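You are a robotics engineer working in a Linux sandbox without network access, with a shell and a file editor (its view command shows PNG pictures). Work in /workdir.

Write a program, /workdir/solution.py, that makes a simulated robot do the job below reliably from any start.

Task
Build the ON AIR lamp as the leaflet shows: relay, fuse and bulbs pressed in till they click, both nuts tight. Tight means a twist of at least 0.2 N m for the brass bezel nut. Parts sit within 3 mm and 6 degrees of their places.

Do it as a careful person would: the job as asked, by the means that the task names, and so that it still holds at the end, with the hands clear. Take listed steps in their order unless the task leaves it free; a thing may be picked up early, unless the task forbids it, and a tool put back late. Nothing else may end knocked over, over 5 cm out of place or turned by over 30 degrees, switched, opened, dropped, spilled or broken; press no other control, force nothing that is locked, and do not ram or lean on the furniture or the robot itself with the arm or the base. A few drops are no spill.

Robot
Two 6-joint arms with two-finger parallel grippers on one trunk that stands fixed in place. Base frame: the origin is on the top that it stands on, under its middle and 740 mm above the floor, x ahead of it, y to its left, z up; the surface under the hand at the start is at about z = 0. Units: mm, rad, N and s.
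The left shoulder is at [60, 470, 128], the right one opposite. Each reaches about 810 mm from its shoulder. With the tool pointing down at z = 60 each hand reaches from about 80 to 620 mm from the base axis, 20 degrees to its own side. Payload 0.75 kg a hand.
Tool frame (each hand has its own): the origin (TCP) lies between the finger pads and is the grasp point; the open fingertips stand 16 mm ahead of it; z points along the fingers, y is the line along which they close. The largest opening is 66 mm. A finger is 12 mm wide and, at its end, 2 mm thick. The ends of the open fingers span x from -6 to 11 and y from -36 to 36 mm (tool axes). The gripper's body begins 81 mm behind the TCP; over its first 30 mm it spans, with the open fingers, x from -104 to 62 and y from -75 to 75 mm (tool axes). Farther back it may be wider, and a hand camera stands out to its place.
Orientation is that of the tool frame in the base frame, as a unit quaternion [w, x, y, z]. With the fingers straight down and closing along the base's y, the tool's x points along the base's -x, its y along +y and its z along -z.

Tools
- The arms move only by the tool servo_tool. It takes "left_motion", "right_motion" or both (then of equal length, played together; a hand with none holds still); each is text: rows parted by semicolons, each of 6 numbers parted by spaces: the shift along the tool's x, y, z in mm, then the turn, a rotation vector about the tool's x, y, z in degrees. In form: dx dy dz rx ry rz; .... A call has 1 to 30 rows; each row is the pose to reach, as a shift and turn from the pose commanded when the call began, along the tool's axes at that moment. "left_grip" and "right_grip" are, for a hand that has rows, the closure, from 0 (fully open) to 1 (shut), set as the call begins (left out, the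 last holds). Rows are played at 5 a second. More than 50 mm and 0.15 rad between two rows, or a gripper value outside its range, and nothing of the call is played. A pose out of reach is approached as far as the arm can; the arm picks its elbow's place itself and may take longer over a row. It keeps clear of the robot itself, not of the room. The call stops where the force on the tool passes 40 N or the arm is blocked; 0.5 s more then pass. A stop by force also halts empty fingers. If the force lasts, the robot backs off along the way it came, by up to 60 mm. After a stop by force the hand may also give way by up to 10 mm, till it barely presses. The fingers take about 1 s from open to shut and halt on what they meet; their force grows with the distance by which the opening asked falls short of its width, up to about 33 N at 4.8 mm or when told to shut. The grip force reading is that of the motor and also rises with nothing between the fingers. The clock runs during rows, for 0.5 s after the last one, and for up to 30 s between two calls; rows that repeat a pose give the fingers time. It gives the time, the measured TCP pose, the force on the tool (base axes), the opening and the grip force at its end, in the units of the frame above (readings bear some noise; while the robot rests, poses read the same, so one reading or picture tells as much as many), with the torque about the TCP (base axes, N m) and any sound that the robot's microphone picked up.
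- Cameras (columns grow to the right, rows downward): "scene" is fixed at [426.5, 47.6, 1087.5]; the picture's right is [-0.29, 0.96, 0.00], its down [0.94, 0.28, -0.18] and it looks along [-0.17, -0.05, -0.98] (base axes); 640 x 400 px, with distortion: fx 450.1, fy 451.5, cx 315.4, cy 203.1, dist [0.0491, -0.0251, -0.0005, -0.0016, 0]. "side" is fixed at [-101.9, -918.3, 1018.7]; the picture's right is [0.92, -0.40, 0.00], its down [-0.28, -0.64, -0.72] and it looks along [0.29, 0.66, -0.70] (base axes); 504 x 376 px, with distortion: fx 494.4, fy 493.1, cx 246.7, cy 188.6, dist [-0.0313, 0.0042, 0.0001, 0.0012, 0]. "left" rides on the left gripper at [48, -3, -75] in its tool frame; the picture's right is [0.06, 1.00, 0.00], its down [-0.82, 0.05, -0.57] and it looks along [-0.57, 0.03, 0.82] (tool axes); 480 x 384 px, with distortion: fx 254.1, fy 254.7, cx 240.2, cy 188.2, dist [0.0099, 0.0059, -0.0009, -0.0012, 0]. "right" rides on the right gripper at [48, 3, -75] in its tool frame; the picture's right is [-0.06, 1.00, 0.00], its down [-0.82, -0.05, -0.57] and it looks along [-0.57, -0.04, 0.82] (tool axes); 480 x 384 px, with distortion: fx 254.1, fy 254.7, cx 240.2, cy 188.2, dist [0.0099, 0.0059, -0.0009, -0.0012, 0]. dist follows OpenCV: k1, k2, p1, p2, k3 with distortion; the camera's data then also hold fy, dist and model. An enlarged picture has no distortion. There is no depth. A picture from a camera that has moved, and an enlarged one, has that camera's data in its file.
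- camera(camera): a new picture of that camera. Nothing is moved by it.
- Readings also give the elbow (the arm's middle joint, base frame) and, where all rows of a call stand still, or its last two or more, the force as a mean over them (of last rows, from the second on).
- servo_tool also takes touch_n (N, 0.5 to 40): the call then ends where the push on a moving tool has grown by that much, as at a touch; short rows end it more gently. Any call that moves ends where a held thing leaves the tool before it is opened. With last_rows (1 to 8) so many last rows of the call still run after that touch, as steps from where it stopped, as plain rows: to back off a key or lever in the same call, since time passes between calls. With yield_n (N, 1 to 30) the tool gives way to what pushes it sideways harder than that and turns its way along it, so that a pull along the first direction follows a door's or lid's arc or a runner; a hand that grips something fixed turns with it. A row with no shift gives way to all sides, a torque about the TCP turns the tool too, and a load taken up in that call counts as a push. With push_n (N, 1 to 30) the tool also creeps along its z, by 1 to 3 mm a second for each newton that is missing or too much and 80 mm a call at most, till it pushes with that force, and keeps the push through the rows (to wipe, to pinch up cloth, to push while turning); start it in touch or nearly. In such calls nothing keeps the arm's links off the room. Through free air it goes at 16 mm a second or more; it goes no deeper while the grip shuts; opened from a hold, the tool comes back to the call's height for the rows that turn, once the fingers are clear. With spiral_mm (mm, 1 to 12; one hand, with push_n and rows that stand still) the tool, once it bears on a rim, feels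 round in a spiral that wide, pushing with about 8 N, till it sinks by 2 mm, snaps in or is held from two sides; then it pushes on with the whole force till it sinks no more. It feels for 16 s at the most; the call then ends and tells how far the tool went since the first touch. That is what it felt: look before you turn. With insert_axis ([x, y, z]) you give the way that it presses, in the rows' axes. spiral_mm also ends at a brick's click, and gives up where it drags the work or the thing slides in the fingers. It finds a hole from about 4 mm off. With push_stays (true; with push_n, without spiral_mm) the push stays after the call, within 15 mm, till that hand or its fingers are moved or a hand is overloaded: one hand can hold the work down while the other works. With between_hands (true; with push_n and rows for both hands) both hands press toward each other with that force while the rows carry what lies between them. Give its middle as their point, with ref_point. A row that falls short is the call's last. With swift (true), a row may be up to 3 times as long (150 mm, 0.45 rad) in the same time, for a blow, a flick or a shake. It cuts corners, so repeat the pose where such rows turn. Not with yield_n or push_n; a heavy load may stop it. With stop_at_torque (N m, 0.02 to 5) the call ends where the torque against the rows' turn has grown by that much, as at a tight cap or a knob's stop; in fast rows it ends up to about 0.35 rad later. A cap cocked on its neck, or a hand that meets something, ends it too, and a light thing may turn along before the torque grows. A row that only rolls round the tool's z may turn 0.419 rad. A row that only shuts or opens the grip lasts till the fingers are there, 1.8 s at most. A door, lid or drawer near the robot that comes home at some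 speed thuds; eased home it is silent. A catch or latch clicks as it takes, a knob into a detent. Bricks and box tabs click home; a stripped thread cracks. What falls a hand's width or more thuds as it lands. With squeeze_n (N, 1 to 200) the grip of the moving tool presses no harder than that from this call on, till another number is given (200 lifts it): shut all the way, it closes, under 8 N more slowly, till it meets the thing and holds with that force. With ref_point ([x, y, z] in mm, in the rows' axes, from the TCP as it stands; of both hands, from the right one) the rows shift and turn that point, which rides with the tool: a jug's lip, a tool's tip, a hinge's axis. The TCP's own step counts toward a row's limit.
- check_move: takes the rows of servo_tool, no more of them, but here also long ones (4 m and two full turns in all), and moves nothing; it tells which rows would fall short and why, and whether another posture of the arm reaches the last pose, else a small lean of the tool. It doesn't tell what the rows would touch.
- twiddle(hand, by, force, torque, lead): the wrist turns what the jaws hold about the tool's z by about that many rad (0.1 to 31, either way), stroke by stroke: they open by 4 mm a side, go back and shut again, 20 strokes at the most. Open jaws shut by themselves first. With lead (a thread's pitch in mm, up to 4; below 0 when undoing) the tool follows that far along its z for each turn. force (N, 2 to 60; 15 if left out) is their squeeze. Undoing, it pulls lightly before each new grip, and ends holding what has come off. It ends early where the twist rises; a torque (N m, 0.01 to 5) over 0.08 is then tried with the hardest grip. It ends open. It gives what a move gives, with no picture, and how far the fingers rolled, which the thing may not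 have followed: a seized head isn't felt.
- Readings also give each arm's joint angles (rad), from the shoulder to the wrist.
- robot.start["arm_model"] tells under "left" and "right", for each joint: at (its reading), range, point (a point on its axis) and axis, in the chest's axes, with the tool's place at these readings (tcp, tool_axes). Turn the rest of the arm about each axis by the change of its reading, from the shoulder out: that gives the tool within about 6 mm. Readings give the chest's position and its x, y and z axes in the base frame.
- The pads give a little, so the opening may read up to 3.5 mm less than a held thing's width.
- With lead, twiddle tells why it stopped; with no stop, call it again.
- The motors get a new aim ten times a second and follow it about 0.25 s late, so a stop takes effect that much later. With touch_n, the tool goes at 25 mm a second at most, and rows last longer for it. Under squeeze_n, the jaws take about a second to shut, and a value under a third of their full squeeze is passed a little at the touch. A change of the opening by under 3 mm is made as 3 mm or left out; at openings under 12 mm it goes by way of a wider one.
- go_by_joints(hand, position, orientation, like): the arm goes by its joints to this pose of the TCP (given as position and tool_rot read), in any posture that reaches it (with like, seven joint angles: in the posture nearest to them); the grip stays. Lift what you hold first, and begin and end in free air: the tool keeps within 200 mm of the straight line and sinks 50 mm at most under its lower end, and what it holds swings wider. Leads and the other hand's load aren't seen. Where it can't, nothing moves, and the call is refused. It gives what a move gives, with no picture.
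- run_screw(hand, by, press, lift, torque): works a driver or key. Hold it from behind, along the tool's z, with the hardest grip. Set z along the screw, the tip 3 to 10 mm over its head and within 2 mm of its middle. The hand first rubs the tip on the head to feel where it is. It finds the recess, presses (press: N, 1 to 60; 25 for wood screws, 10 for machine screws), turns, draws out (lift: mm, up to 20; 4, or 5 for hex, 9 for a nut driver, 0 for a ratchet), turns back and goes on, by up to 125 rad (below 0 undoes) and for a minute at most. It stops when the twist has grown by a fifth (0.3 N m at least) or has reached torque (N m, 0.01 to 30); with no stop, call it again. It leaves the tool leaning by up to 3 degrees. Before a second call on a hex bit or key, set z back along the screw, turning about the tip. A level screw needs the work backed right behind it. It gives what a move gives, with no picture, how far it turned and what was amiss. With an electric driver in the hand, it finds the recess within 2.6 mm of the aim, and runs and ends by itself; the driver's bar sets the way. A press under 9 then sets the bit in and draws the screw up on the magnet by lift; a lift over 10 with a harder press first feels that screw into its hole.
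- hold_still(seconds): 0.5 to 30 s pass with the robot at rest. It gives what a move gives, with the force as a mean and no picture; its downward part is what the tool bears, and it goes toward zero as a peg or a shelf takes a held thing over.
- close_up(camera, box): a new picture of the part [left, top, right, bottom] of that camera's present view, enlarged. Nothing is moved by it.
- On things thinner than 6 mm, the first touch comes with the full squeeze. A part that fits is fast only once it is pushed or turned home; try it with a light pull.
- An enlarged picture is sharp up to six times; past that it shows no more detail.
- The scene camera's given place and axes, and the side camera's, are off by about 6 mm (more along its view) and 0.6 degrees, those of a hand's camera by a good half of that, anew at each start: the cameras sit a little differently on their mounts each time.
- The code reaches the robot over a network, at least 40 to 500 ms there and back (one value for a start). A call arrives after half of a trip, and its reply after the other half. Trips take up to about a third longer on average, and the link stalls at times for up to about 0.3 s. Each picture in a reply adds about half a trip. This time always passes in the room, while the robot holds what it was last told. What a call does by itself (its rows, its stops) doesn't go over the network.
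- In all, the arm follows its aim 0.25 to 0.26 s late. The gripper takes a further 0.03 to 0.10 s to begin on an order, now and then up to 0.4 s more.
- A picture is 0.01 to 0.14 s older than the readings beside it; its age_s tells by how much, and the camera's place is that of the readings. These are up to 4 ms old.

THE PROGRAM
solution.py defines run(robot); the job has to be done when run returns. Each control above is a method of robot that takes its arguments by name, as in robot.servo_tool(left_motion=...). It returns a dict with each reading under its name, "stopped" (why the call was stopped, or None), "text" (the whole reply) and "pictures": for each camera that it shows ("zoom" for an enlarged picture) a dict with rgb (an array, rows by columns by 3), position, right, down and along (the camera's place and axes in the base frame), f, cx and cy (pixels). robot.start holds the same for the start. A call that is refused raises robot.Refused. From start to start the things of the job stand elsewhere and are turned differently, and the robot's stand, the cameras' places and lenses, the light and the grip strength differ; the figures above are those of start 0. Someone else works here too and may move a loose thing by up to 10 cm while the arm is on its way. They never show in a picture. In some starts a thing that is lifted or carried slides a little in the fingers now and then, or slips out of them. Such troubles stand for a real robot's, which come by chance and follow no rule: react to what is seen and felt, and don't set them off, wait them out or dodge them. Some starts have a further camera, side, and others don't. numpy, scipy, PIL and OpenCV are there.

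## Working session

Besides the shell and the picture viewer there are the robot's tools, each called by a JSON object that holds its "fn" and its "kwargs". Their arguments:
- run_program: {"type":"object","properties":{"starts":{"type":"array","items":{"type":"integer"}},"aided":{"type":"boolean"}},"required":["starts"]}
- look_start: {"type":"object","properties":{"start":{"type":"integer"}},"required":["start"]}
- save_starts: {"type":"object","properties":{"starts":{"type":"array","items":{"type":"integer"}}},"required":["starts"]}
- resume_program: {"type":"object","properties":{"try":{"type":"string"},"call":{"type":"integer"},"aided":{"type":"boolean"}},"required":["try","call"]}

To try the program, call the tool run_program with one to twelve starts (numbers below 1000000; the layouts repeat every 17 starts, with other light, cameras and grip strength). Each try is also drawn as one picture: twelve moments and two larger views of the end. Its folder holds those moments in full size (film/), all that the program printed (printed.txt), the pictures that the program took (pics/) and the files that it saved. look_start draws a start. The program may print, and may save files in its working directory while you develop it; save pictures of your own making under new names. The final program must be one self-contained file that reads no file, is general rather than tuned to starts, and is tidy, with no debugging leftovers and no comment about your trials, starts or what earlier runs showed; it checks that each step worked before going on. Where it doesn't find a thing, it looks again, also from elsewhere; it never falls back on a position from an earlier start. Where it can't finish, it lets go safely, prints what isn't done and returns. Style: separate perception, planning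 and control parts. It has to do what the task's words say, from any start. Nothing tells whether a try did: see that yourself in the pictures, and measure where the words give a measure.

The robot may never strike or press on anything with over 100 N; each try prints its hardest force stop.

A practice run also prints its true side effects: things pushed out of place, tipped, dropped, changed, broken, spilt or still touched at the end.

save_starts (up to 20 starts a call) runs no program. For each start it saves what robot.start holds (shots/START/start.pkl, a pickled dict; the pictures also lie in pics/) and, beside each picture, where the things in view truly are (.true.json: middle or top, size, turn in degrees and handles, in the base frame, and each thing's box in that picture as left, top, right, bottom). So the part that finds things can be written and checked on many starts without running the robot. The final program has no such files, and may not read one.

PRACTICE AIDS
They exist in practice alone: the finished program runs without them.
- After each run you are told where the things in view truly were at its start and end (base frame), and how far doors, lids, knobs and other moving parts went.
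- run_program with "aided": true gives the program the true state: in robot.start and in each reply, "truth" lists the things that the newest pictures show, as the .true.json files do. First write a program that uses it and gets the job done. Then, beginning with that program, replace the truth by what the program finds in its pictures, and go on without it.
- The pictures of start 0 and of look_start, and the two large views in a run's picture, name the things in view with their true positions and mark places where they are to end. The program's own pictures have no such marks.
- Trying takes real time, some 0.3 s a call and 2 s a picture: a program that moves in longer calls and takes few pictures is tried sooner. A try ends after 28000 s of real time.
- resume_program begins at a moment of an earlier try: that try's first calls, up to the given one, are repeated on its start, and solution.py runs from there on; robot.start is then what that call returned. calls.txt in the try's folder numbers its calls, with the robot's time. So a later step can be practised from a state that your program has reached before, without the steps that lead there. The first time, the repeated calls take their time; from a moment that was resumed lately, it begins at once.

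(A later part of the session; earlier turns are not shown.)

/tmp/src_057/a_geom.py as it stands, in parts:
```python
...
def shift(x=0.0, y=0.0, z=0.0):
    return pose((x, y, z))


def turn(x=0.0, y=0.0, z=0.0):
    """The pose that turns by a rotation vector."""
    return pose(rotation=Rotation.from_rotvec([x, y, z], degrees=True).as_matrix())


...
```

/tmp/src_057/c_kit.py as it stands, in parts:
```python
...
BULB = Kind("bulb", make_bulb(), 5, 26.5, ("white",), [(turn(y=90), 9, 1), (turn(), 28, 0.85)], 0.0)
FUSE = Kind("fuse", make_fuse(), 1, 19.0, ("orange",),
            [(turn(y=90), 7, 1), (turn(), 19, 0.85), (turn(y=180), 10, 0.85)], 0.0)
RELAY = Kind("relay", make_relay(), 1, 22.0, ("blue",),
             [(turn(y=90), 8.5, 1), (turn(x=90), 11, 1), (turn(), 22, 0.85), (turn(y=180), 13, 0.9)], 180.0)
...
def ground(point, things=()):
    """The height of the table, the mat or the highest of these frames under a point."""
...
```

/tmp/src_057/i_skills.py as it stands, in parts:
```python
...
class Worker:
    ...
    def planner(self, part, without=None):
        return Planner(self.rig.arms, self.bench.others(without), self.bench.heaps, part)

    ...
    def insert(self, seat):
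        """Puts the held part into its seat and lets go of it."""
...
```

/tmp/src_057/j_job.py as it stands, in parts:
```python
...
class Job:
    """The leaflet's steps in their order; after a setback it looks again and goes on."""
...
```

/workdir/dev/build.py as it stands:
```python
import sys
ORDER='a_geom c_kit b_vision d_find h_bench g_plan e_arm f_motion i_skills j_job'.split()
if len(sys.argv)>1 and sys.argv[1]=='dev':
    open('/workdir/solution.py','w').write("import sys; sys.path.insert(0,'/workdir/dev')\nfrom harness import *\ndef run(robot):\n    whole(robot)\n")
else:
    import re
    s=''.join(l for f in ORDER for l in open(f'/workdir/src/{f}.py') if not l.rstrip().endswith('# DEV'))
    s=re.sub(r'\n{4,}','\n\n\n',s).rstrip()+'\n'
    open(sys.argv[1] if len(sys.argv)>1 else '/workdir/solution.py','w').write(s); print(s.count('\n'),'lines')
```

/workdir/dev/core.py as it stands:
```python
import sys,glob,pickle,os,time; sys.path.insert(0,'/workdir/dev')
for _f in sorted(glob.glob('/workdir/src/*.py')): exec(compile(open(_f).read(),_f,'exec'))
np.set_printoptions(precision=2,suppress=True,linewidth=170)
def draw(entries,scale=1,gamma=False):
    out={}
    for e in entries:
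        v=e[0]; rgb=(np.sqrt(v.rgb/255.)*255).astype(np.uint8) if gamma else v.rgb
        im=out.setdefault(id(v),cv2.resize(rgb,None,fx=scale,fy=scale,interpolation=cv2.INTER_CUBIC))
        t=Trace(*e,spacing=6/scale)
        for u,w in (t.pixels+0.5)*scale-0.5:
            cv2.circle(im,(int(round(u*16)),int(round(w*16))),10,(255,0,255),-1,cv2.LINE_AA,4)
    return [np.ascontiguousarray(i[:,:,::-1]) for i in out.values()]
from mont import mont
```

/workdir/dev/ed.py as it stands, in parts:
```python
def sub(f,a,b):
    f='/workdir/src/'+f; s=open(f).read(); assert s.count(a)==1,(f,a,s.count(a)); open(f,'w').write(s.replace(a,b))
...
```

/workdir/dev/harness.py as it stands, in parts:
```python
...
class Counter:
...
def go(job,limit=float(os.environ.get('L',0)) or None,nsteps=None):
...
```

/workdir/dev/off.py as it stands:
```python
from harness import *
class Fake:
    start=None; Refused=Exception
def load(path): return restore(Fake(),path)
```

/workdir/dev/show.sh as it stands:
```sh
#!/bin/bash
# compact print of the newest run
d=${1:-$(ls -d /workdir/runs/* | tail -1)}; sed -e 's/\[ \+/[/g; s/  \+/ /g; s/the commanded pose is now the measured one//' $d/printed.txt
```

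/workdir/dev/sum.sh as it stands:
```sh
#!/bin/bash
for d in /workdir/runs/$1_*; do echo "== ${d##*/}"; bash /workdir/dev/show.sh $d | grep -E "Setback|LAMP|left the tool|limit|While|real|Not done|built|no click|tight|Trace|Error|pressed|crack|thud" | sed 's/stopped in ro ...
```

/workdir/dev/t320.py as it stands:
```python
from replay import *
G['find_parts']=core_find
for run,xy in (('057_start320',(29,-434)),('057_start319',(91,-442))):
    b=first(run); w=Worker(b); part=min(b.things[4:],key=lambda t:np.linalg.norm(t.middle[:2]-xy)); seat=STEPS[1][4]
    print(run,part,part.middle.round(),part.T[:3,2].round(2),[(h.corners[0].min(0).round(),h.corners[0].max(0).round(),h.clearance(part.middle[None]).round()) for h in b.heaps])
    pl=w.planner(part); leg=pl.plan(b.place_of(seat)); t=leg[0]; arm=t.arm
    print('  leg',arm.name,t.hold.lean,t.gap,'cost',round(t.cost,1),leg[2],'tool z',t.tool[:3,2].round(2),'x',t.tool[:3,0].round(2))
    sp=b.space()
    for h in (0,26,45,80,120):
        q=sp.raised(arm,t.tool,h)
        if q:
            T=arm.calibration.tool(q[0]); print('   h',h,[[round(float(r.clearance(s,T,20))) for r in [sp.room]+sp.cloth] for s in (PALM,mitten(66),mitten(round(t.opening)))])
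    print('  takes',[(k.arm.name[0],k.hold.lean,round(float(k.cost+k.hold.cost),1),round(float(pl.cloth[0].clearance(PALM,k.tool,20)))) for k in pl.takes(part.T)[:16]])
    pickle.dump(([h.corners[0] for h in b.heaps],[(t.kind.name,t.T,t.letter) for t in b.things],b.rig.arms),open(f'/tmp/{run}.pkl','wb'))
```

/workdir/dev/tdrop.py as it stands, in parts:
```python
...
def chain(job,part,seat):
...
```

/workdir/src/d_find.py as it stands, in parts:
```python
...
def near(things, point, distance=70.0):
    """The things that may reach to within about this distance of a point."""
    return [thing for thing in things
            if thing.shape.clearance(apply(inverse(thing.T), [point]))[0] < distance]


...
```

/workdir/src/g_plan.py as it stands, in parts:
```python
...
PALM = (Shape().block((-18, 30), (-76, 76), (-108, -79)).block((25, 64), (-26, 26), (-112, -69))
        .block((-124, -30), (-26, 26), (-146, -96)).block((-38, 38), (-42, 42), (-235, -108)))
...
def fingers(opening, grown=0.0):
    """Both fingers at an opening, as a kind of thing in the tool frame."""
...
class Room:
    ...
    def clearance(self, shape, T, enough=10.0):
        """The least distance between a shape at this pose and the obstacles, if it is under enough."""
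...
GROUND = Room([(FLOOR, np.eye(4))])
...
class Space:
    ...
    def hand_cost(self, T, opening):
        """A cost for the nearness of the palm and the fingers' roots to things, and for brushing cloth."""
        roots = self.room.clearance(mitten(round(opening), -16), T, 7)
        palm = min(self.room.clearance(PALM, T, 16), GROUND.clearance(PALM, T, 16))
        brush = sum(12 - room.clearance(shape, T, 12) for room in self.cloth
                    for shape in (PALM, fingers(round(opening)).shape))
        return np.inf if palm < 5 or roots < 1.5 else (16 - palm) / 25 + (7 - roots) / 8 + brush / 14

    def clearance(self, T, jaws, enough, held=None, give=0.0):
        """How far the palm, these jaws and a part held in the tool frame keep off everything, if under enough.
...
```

```bash
cd /workdir/dev; time python t320.py
```

```text
057_start320 bulb [  36. -438.    9.] [ 0.84 -0.54  0.01] [(array([ -41., -696.,    0.]), array([ 172., -486.,   90.]), array([51.]))]
  leg right 65 7 cost 2.3 True tool z [-0.34  0.22 -0.91] x [-0.77  0.5   0.41]
   h 0 [[20, -8], [-2, -11], [-1, 0]]
   h 26 [[20, 14], [9, 3], [9, 11]]
   h 45 [[20, 20], [20, 11], [20, 18]]
   h 80 [[20, 20], [20, 20], [20, 20]]
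   h 120 [[20, 20], [20, 20], [20, 20]]
  takes [('r', 115, 1.1, 20), ('r', 115, 1.1, 20), ('r', 115, 1.2, 20), ('r', 115, 1.2, 20), ('r', 90, 1.2, 9), ('r', 115, 1.2, 20), ('r', 115, 1.2, 20), ('r', 90, 1.2, 10), ('r', 90, 1.7, 7), ('r', 90, 1.7, 7), ('r', 90, 1.7, 7), ('r', 90, 2.0, 7), ('r', 180, 2.6, 15), ('r', 180, 2.6, 15), ('r', 180, 2.7, 11), ('r', 180, 2.7, 11)]
057_start319 bulb [  83. -442.    9.] [-0.99 -0.15  0.04] [(array([ -42., -704.,    0.]), array([ 169., -485.,   90.]), array([43.]))]
  leg right 65 7 cost 2.7 True tool z [ 0.38  0.06 -0.92] x [0.91 0.14 0.39]
   h 0 [[16, -7], [-2, -13], [-1, 2]]
   h 26 [[16, 15], [9, -4], [9, 10]]
   h 45 [[16, 20], [20, 3], [20, 15]]
   h 80 [[16, 20], [20, 18], [20, 20]]
   h 120 [[16, 20], [20, 20], [20, 20]]
  takes [('r', 115, 1.3, 20), ('r', 115, 1.4, 20), ('r', 115, 1.4, 19), ('r', 90, 1.8, 7), ('r', 90, 1.9, 7), ('r', 90, 1.9, 20), ('r', 90, 2.0, 7), ('r', 90, 2.1, 20), ('r', 90, 2.2, 20), ('r', 115, 2.4, 20), ('r', 115, 2.5, 20), ('r', 180, 2.5, 20), ('r', 180, 2.5, 20), ('r', 180, 3.1, 5), ('r', 180, 3.1, 5), ('r', 115, 3.1, 20)]
real	0m26.294s
user	0m27.268s
sys	0m0.534s
```

View /workdir/runs/057_start320/film.png

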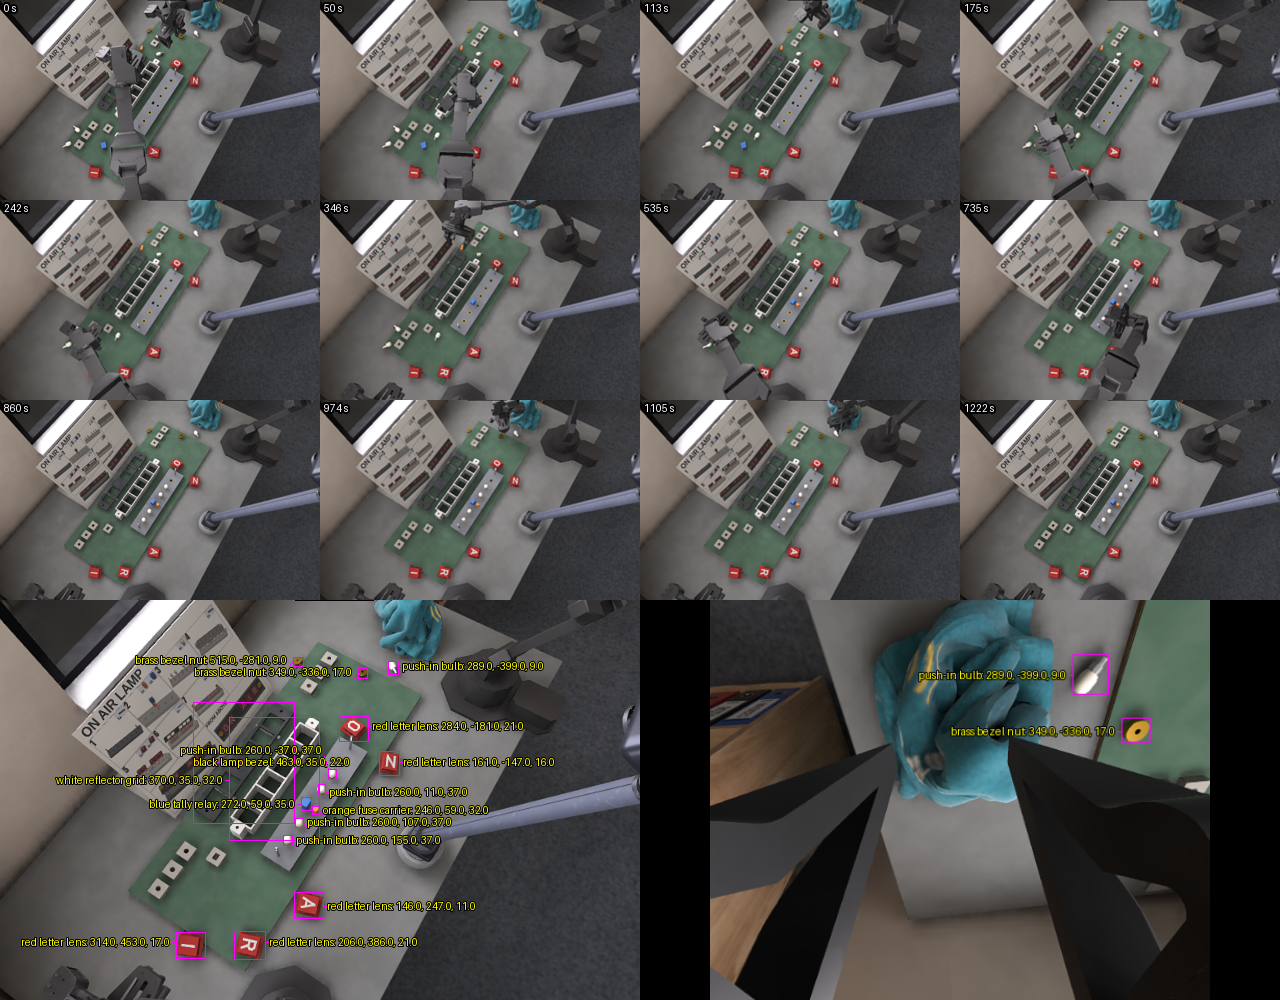

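```bash
cd /workdir/dev; cat > /tmp/e2.py <<'E'
import sys; sys.path.insert(0,'/workdir/dev')
from ed import *
sub('g_plan.py','''        brush = sum(12 - room.clearance(shape, T, 12) for room in self.cloth
                    for shape in (PALM, fingers(round(opening)).shape))
        return np.inf if palm < 5 or roots < 1.5 else (16 - palm) / 25 + (7 - roots) / 8 + brush / 14
''','''        gaps = [room.clearance(shape, T, 12) for room in self.cloth for shape in (PALM, fingers(round(opening)).shape)]
        brush = sum((12 - gap) / 14 + max(-gap, 0) / 3 for gap in gaps)
        return np.inf if palm < 5 or roots < 1.5 else (16 - palm) / 25 + (7 - roots) / 8 + brush
''')
E
python /tmp/e2.py; time python t320.py | grep -v "takes"; cd ..; cat > solution.py <<'E'
import sys; sys.path.insert(0,'/workdir/dev')
from harness import *
def run(robot):
    go(Job(Counter(robot)),nsteps=2)
E
```

```text
057_start320 bulb [  36. -438.    9.] [ 0.84 -0.54  0.01] [(array([ -41., -696.,    0.]), array([ 172., -486.,   90.]), array([51.]))]
  leg right 90 7 cost 0.2 False tool z [ 0.01 -0.01 -1.  ] x [-0.84  0.54 -0.01]
   h 0 [[20, 9], [-1, 4], [-1, 12]]
   h 26 [[20, 20], [10, 9], [10, 17]]
   h 45 [[20, 20], [20, 13], [20, 20]]
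   h 80 [[20, 20], [20, 20], [20, 20]]
   h 120 [[20, 20], [20, 20], [20, 20]]
057_start319 bulb [  83. -442.    9.] [-0.99 -0.15  0.04] [(array([ -42., -704.,    0.]), array([ 169., -485.,   90.]), array([43.]))]
  leg right 115 7 cost 0.2 False tool z [-0.45 -0.07 -0.89] x [-0.88 -0.13  0.46]
   h 0 [[20, 20], [-4, -5], [-3, 9]]
   h 26 [[20, 20], [9, -1], [9, 15]]
   h 45 [[20, 20], [20, 4], [20, 19]]
   h 80 [[20, 20], [20, 19], [20, 20]]
   h 120 [[20, 20], [20, 20], [20, 20]]
real	0m29.659s
user	0m31.279s
sys	0m0.454s
```

{"fn": "run_program", "kwargs": {"starts": [319,320], "aided": true}}

```text
start 319: the program ran to its end; ended at 826 s after 419 calls; force stops 0; side effects: none; picture: runs/061_start319/film.png
truly, at the start (base frame, mm): white reflector grid middle [370.0, 35.0, 32.0], turned -90.0 degrees; red letter lens middle [253.0, -223.0, 21.0], turned 67.0 degrees; red letter lens middle [229.0, -376.0, 18.0], turned 165.0 degrees; red letter lens middle [264.0, 278.0, 21.0], turned -45.0 degrees; red letter lens middle [345.0, 431.0, 21.0], turned 170.0 degrees; red letter lens middle [145.0, 224.0, 11.0], turned 76.0 degrees; black lamp bezel middle [463.0, 35.0, 22.0], turned -90.0 degrees; blue tally relay middle [427.0, 473.0, 9.0], turned 110.0 degrees; orange fuse carrier middle [336.0, -311.0, 17.0], turned 62.0 degrees; push-in bulb middle [334.0, 363.0, 19.0], turned 59.0 degrees; push-in bulb middle [380.0, 239.0, 19.0], turned 153.0 degrees; push-in bulb middle [484.0, 262.0, 19.0], turned 65.0 degrees; push-in bulb middle [317.0, -179.0, 19.0], turned 176.0 degrees; push-in bulb middle [351.0, -407.0, 8.0], turned 96.0 degrees; brass bezel nut middle [388.0, -199.0, 17.0], turned -150.0 degrees; brass bezel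 nut middle [296.0, -358.0, 17.0], turned 21.0 degrees
truly, at the end (base frame, mm): white reflector grid middle [370.0, 35.0, 32.0], turned -90.0 degrees; red letter lens middle [253.0, -223.0, 21.0], turned 67.0 degrees; red letter lens middle [229.0, -376.0, 18.0], turned 165.0 degrees; red letter lens middle [264.0, 278.0, 21.0], turned -45.0 degrees; red letter lens middle [345.0, 431.0, 21.0], turned 170.0 degrees; red letter lens middle [145.0, 224.0, 11.0], turned 76.0 degrees; black lamp bezel middle [463.0, 35.0, 22.0], turned -90.0 degrees; blue tally relay middle [272.0, 59.0, 35.0], turned 89.0 degrees; orange fuse carrier middle [246.0, 59.0, 32.0], turned 177.0 degrees; push-in bulb middle [260.0, 155.0, 37.0], turned -151.0 degrees; push-in bulb middle [260.0, 11.0, 37.0], turned -114.0 degrees; push-in bulb middle [260.0, 107.0, 37.0], turned -162.0 degrees; push-in bulb middle [260.0, -37.0, 37.0], turned -133.0 degrees; push-in bulb middle [260.0, -85.0, 37.0], turned -30.0 degrees; brass bezel nut middle [388.0, -199.0, 17.0], turned -150.0 degrees; brass bezel nut middle [296.0, -358.0, 17.0], turned 21.0 degrees

start 320: the program ran to its end; ended at 842 s after 411 calls; force stops 0; side effects: none; picture: runs/061_start320/film.png
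truly, at the start (base frame, mm): white reflector grid middle [370.0, 35.0, 32.0], turned -90.0 degrees; red letter lens middle [284.0, -181.0, 21.0], turned 82.0 degrees; red letter lens middle [162.0, -147.0, 16.0], turned -154.0 degrees; red letter lens middle [146.0, 247.0, 11.0], turned 110.0 degrees; red letter lens middle [314.0, 453.0, 17.0], turned 117.0 degrees; red letter lens middle [206.0, 386.0, 21.0], turned 110.0 degrees; black lamp bezel middle [463.0, 35.0, 22.0], turned -90.0 degrees; blue tally relay middle [347.0, 344.0, 19.0], turned 48.0 degrees; orange fuse carrier middle [487.0, -168.0, 17.0], turned -151.0 degrees; push-in bulb middle [326.0, 280.0, 19.0], turned 111.0 degrees; push-in bulb middle [501.0, 347.0, 19.0], turned -19.0 degrees; push-in bulb middle [492.0, 425.0, 19.0], turned 72.0 degrees; push-in bulb middle [290.0, -399.0, 9.0], turned 56.0 degrees; push-in bulb middle [388.0, -188.0, 19.0], turned -131.0 degrees; brass bezel nut middle [514.0, -281.0, 9.0], turned 178.0 degrees; brass bezel nut middle [349.0, -336.0, 17.0], turned 90.0 degrees
truly, at the end (base frame, mm): white reflector grid middle [370.0, 35.0, 32.0], turned -90.0 degrees; red letter lens middle [284.0, -181.0, 21.0], turned 82.0 degrees; red letter lens middle [161.0, -147.0, 16.0], turned -155.0 degrees; red letter lens middle [146.0, 247.0, 11.0], turned 110.0 degrees; red letter lens middle [314.0, 453.0, 17.0], turned 116.0 degrees; red letter lens middle [206.0, 386.0, 21.0], turned 110.0 degrees; black lamp bezel middle [463.0, 35.0, 22.0], turned -90.0 degrees; blue tally relay middle [272.0, 59.0, 35.0], turned 90.0 degrees; orange fuse carrier middle [246.0, 59.0, 32.0], turned 153.0 degrees; push-in bulb middle [260.0, 11.0, 37.0], turned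 41.0 degrees; push-in bulb middle [260.0, 107.0, 37.0], turned 165.0 degrees; push-in bulb middle [260.0, 155.0, 37.0], turned -148.0 degrees; push-in bulb middle [260.0, -85.0, 37.0], turned -45.0 degrees; push-in bulb middle [260.0, -37.0, 37.0], turned -166.0 degrees; brass bezel nut middle [515.0, -281.0, 9.0], turned 178.0 degrees; brass bezel nut middle [349.0, -336.0, 17.0], turned 90.0 degrees
```

```bash
cd /workdir; python dev/build.py; python dev/lint.py; bash dev/sum.sh 061; for s in 319 320; do bash dev/show.sh runs/061_start$s | grep plan; done; cp solution.py /tmp/sol_062.py; rm -rf /tmp/src_062; cp -r src /tmp/src_062
```

```text
2774 lines
unused top []
attrs never read set()
== 061_start319
S: the relay has moved.
The lamp is built.
real 1007 cpu 97
== 061_start320
S: the bulb has been moved.
The lamp is built.
real 921 cpu 89
 plan relay: left lean 45A w21.6 gap 7 G[-13.6 0. 27.6] cost 0.3+0.7+1.3 
 plan relay: left lean 90A w21.6 gap 7 G[28. 0. 10.5] cost 0.0+0.7+0.0 stopover [88. 300. 18.]
 plan relay: left lean 45B w21.6 gap 7 G[17.6 0. 26.1] cost 1.3+0.6+0.3 
 plan fuse: right lean 65B w14.1 gap 7 G[20.1 0. 20.5] cost 0.6+0.9+1.6 
 plan bulb: left lean 65B w18.1 gap 2.5 G[26. 0. 24.7] cost 2.1+1.1+1.5 
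 plan bulb: left lean 65B w18.1 gap 7 G[26. 0. 20.2] cost 0.0+1.0+0.9 
 plan bulb: right lean 55B w18.1 gap 7 G[23.7 0. 25.7] cost 0.1+1.0+0.7 
 plan bulb: left lean 45A w18.1 gap 7 G[-15. 0. 32.] cost 0.7+1.3+0.2 
 plan bulb: right lean 65B w18.1 gap 7 G[28.3 0. 21.3] cost 1.8+1.1+1.1 
 plan relay: left lean 45A w21.6 gap 7 G[-13.6 0. 27.6] cost 0.8+0.7+1.6 
 plan relay: left lean 45A w21.6 gap 7 G[-13.6 0. 27.6] cost 1.5+0.7+1.6 
 plan fuse: right lean 65B w14.1 gap 7 G[20.1 0. 20.5] cost 0.8+0.9+1.7 
 plan bulb: left lean 45B w18.1 gap 7 G[22.5 0. 29.5] cost 0.3+1.0+0.3 
 plan bulb: left lean 65B w18.1 gap 7 G[23.8 0. 20.6] cost 0.3+1.0+1.0 
 plan bulb: right lean 55B w18.1 gap 4 G[23.7 0. 27.2] cost 1.5+1.1+0.7 
 plan bulb: left lean 55B w18.1 gap 7 G[21.7 0. 24.3] cost 0.4+1.0+0.5 
 plan bulb: right lean 90A w18.1 gap 7 G[26. 0. 9.] cost 0.1+1.1+0.0 stopover [-6. -360. 19.]
 plan bulb: right lean 45A w18.1 gap 7 G[-16.7 0. 29.2] cost 0.2+1.0+0.4 
```

```bash
cd /workdir/dev; ls ../runs/061_start320/ck* | tr '\n' ' '; cat > tdrop2.py <<'E'
from tdrop import *
def one(k):
    r=np.random.default_rng(k); run=('061_start320','061_start319')[k%2]
    cks=sorted(glob.glob(f'/workdir/runs/{run}/ck*.pkl'))
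    kind=(RELAY,FUSE,BULB)[(k//2)%3]
    job=load((cks[0] if kind is not BULB else cks[-1])[len('/workdir/runs/'):]); b=job.bench
    part=next(t for t in b.things if t.kind is kind and not t.fitted)
    seat=next(s for st in job.open_seats for s in st if s.kind is kind)
    odds=np.array([o**6 for _,_,o in kind.rests]); rest,h,_=kind.rests[r.choice(len(odds),p=odds/odds.sum())]
    pl=job.worker.planner(part)
    while True:
        xy=r.uniform((-130,-420),(240,420))
        T=shift(*xy,ground(xy,b.things[1:2])+h)@turn(z=r.uniform(0,360))@rest@shift(z=-kind.middle)
        if min(q.clearance(kind.shape,shift(z=0.6)@T,5) for q in [pl.room,GROUND]+pl.cloth)>0.3 and ground(xy,b.things[1:2])<11: break
    part.T=T; t0=time.time(); ok,out=chain(job,part,seat)
    gap=pl.room.clearance(kind.shape,T,30); nearest=[str(t) for t in near(pl.things,part.middle,25)]
    return k,ok,kind.name,xy.round(),T[:3,2].round(1),out,round(time.time()-t0),round(float(gap),1),nearest
if __name__=='__main__':
    with mp.Pool(2) as p: R=p.map(one,range(int(sys.argv[1])),1)
    for x in R:
        if not x[1] or len(x[5])>2 or x[6]>25: print(x)
    print(sum(x[1] for x in R),'of',len(R),'legs',np.bincount([len(x[5]) for x in R]))
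E
time OMP_NUM_THREADS=1 OPENBLAS_NUM_THREADS=1 timeout 500 python tdrop2.py 72
```

```text
../runs/061_start320/ck0074.pkl ../runs/061_start320/ck0087.pkl ../runs/061_start320/ck0140.pkl ../runs/061_start320/ck0188.pkl ../runs/061_start320/ck0233.pkl ../runs/061_start320/ck0269.pkl ../runs/061_start320/ck0309.pkl ../runs/061_start320/ck0345.pkl multiprocessing.pool.RemoteTraceback: 
"""
Traceback (most recent call last):
  File "/workdir/dev/tdrop2.py", line 13, in one
    T=shift(*xy,ground(xy,b.things[1:2])+h)@turn(z=r.uniform(0,360))@rest@shift(z=-kind.middle)
                ~~~~~~^^^^^^^^^^^^^^^^^^
  File "/workdir/src/c_kit.py", line 171, in ground
    if thing.kind in FRAMES and (np.abs(apply(inverse(thing.T), point)[:2]) < corner[:2]).all():
                                        ~~~~~^^^^^^^^^^^^^^^^^^^^^^^^^
  File "/workdir/src/a_geom.py", line 59, in apply
    return np.asarray(points, float) @ T[:3, :3].T + T[:3, 3]
           ~~~~~~~~~~~~~~~~~~~~~~~~~~^~~~~~~~~~~~~
ValueError: matmul: Input operand 1 has a mismatch in its core dimension 0, with gufunc signature (n?,k),(k,m?)->(n?,m?) (size 3 is different from 2)
"""

The above exception was the direct cause of the following exception:

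Traceback (most recent call last):
  File "/workdir/dev/tdrop2.py", line 19, in <module>
    with mp.Pool(2) as p: R=p.map(one,range(int(sys.argv[1])),1)
                            ~~~~~^^^^^^^^^^^^^^^^^^^^^^^^^^^^^^^
ValueError: matmul: Input operand 1 has a mismatch in its core dimension 0, with gufunc signature (n?,k),(k,m?)->(n?,m?) (size 3 is different from 2)

real	0m2.324s
user	0m2.877s
sys	0m0.181s
```

```bash
cd /workdir/dev; sed -i 's/ground(xy,b.things\[1:2\])/ground(np.r_[xy,0],b.things[1:2])/g' tdrop2.py; time OMP_NUM_THREADS=1 OPENBLAS_NUM_THREADS=1 timeout 500 python tdrop2.py 72
```

```text
(6, True, 'relay', array([-111.,  294.]), array([ 0.1, -1. ,  0. ]), [('l', 65, 4.0), ('r', 55, 2.4)], 40, 30.0, [])
(7, True, 'relay', array([-19., 314.]), array([ 0., -1.,  0.]), [('l', 90, 4.0), ('r', 55, 2.5)], 49, 27.5, [])
(18, True, 'relay', array([-14., 198.]), array([-0.5, -0.8,  0. ]), [('l', 90, 4.8), ('r', 55, 2.4)], 46, 8.3, [])
(19, True, 'relay', array([ 63., 150.]), array([0.3, 1. , 0. ]), [('l', 180, 6.8), ('r', 55, 2.3)], 50, 8.0, [])
(43, False, 'relay', array([-114., -403.]), array([-0.8, -0.5,  0. ]), [], 0, 9.9, [])
(47, False, 'bulb', array([149., -29.]), array([0., 0., 1.]), [], 4, 0.8, ['grid'])
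(48, True, 'relay', array([111., 305.]), array([-0.5,  0.8,  0. ]), [('l', 65, 4.1), ('r', 55, 2.4)], 45, 30.0, [])
(49, True, 'relay', array([136., 364.]), array([-0.4,  0.9,  0. ]), [('l', 90, 4.1), ('r', 55, 2.5)], 50, 18.1, [])
(55, True, 'relay', array([ 52., 213.]), array([-0., -0., -1.]), [('l', 140, 2.3), ('l', 90, 4.0), ('r', 55, 2.5)], 66, 18.6, [])
(61, True, 'relay', array([ 30., 418.]), array([-0., -1.,  0.]), [('l', 90, 4.0), ('r', 55, 2.5)], 46, 23.1, [])
70 of 72 legs [ 2 38 31  1]
real	6m0.929s
user	11m41.427s
sys	0m0.221s
```

```bash
cd /workdir; cmp solution.py /tmp/sol_062.py && echo same; grep -n -i -E "DEV|dev_|open\(|pickle|truth|start [0-9]|trial" solution.py; sed -n 1,30p solution.py; awk 'length>120' solution.py | wc -l; ls STOP 2>/dev/null
```

```text
same
"""Builds the ON AIR lamp: relay and fuse, bulbs, grid, letter lenses, bezel, and the two nuts.

Perception fits the kit's shapes to the edges in the pictures, both to find the parts and to learn where
the soft arms truly are. Planning chooses holds and free ways. Control moves the arms and does the steps;
each step is checked by sight, sound or feel, and after a setback the bench is looked over anew.
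"""
import contextlib
import functools
import itertools

import cv2
import numpy as np
from scipy.optimize import linprog
from scipy.spatial import ConvexHull, QhullError
from scipy.spatial.transform import Rotation

# ======================================================================================
# Geometry: poses are 4 x 4 matrices, lengths in mm, angles in degrees unless noted.
# ======================================================================================

UP = np.array([0.0, 0.0, 1.0])


def unit(v):
    return v / np.maximum(np.linalg.norm(v, axis=-1, keepdims=True), 1e-12)


def pose(position=(0, 0, 0), rotation=None):
    T = np.eye(4)
    T[:3, 3] = position
0
```

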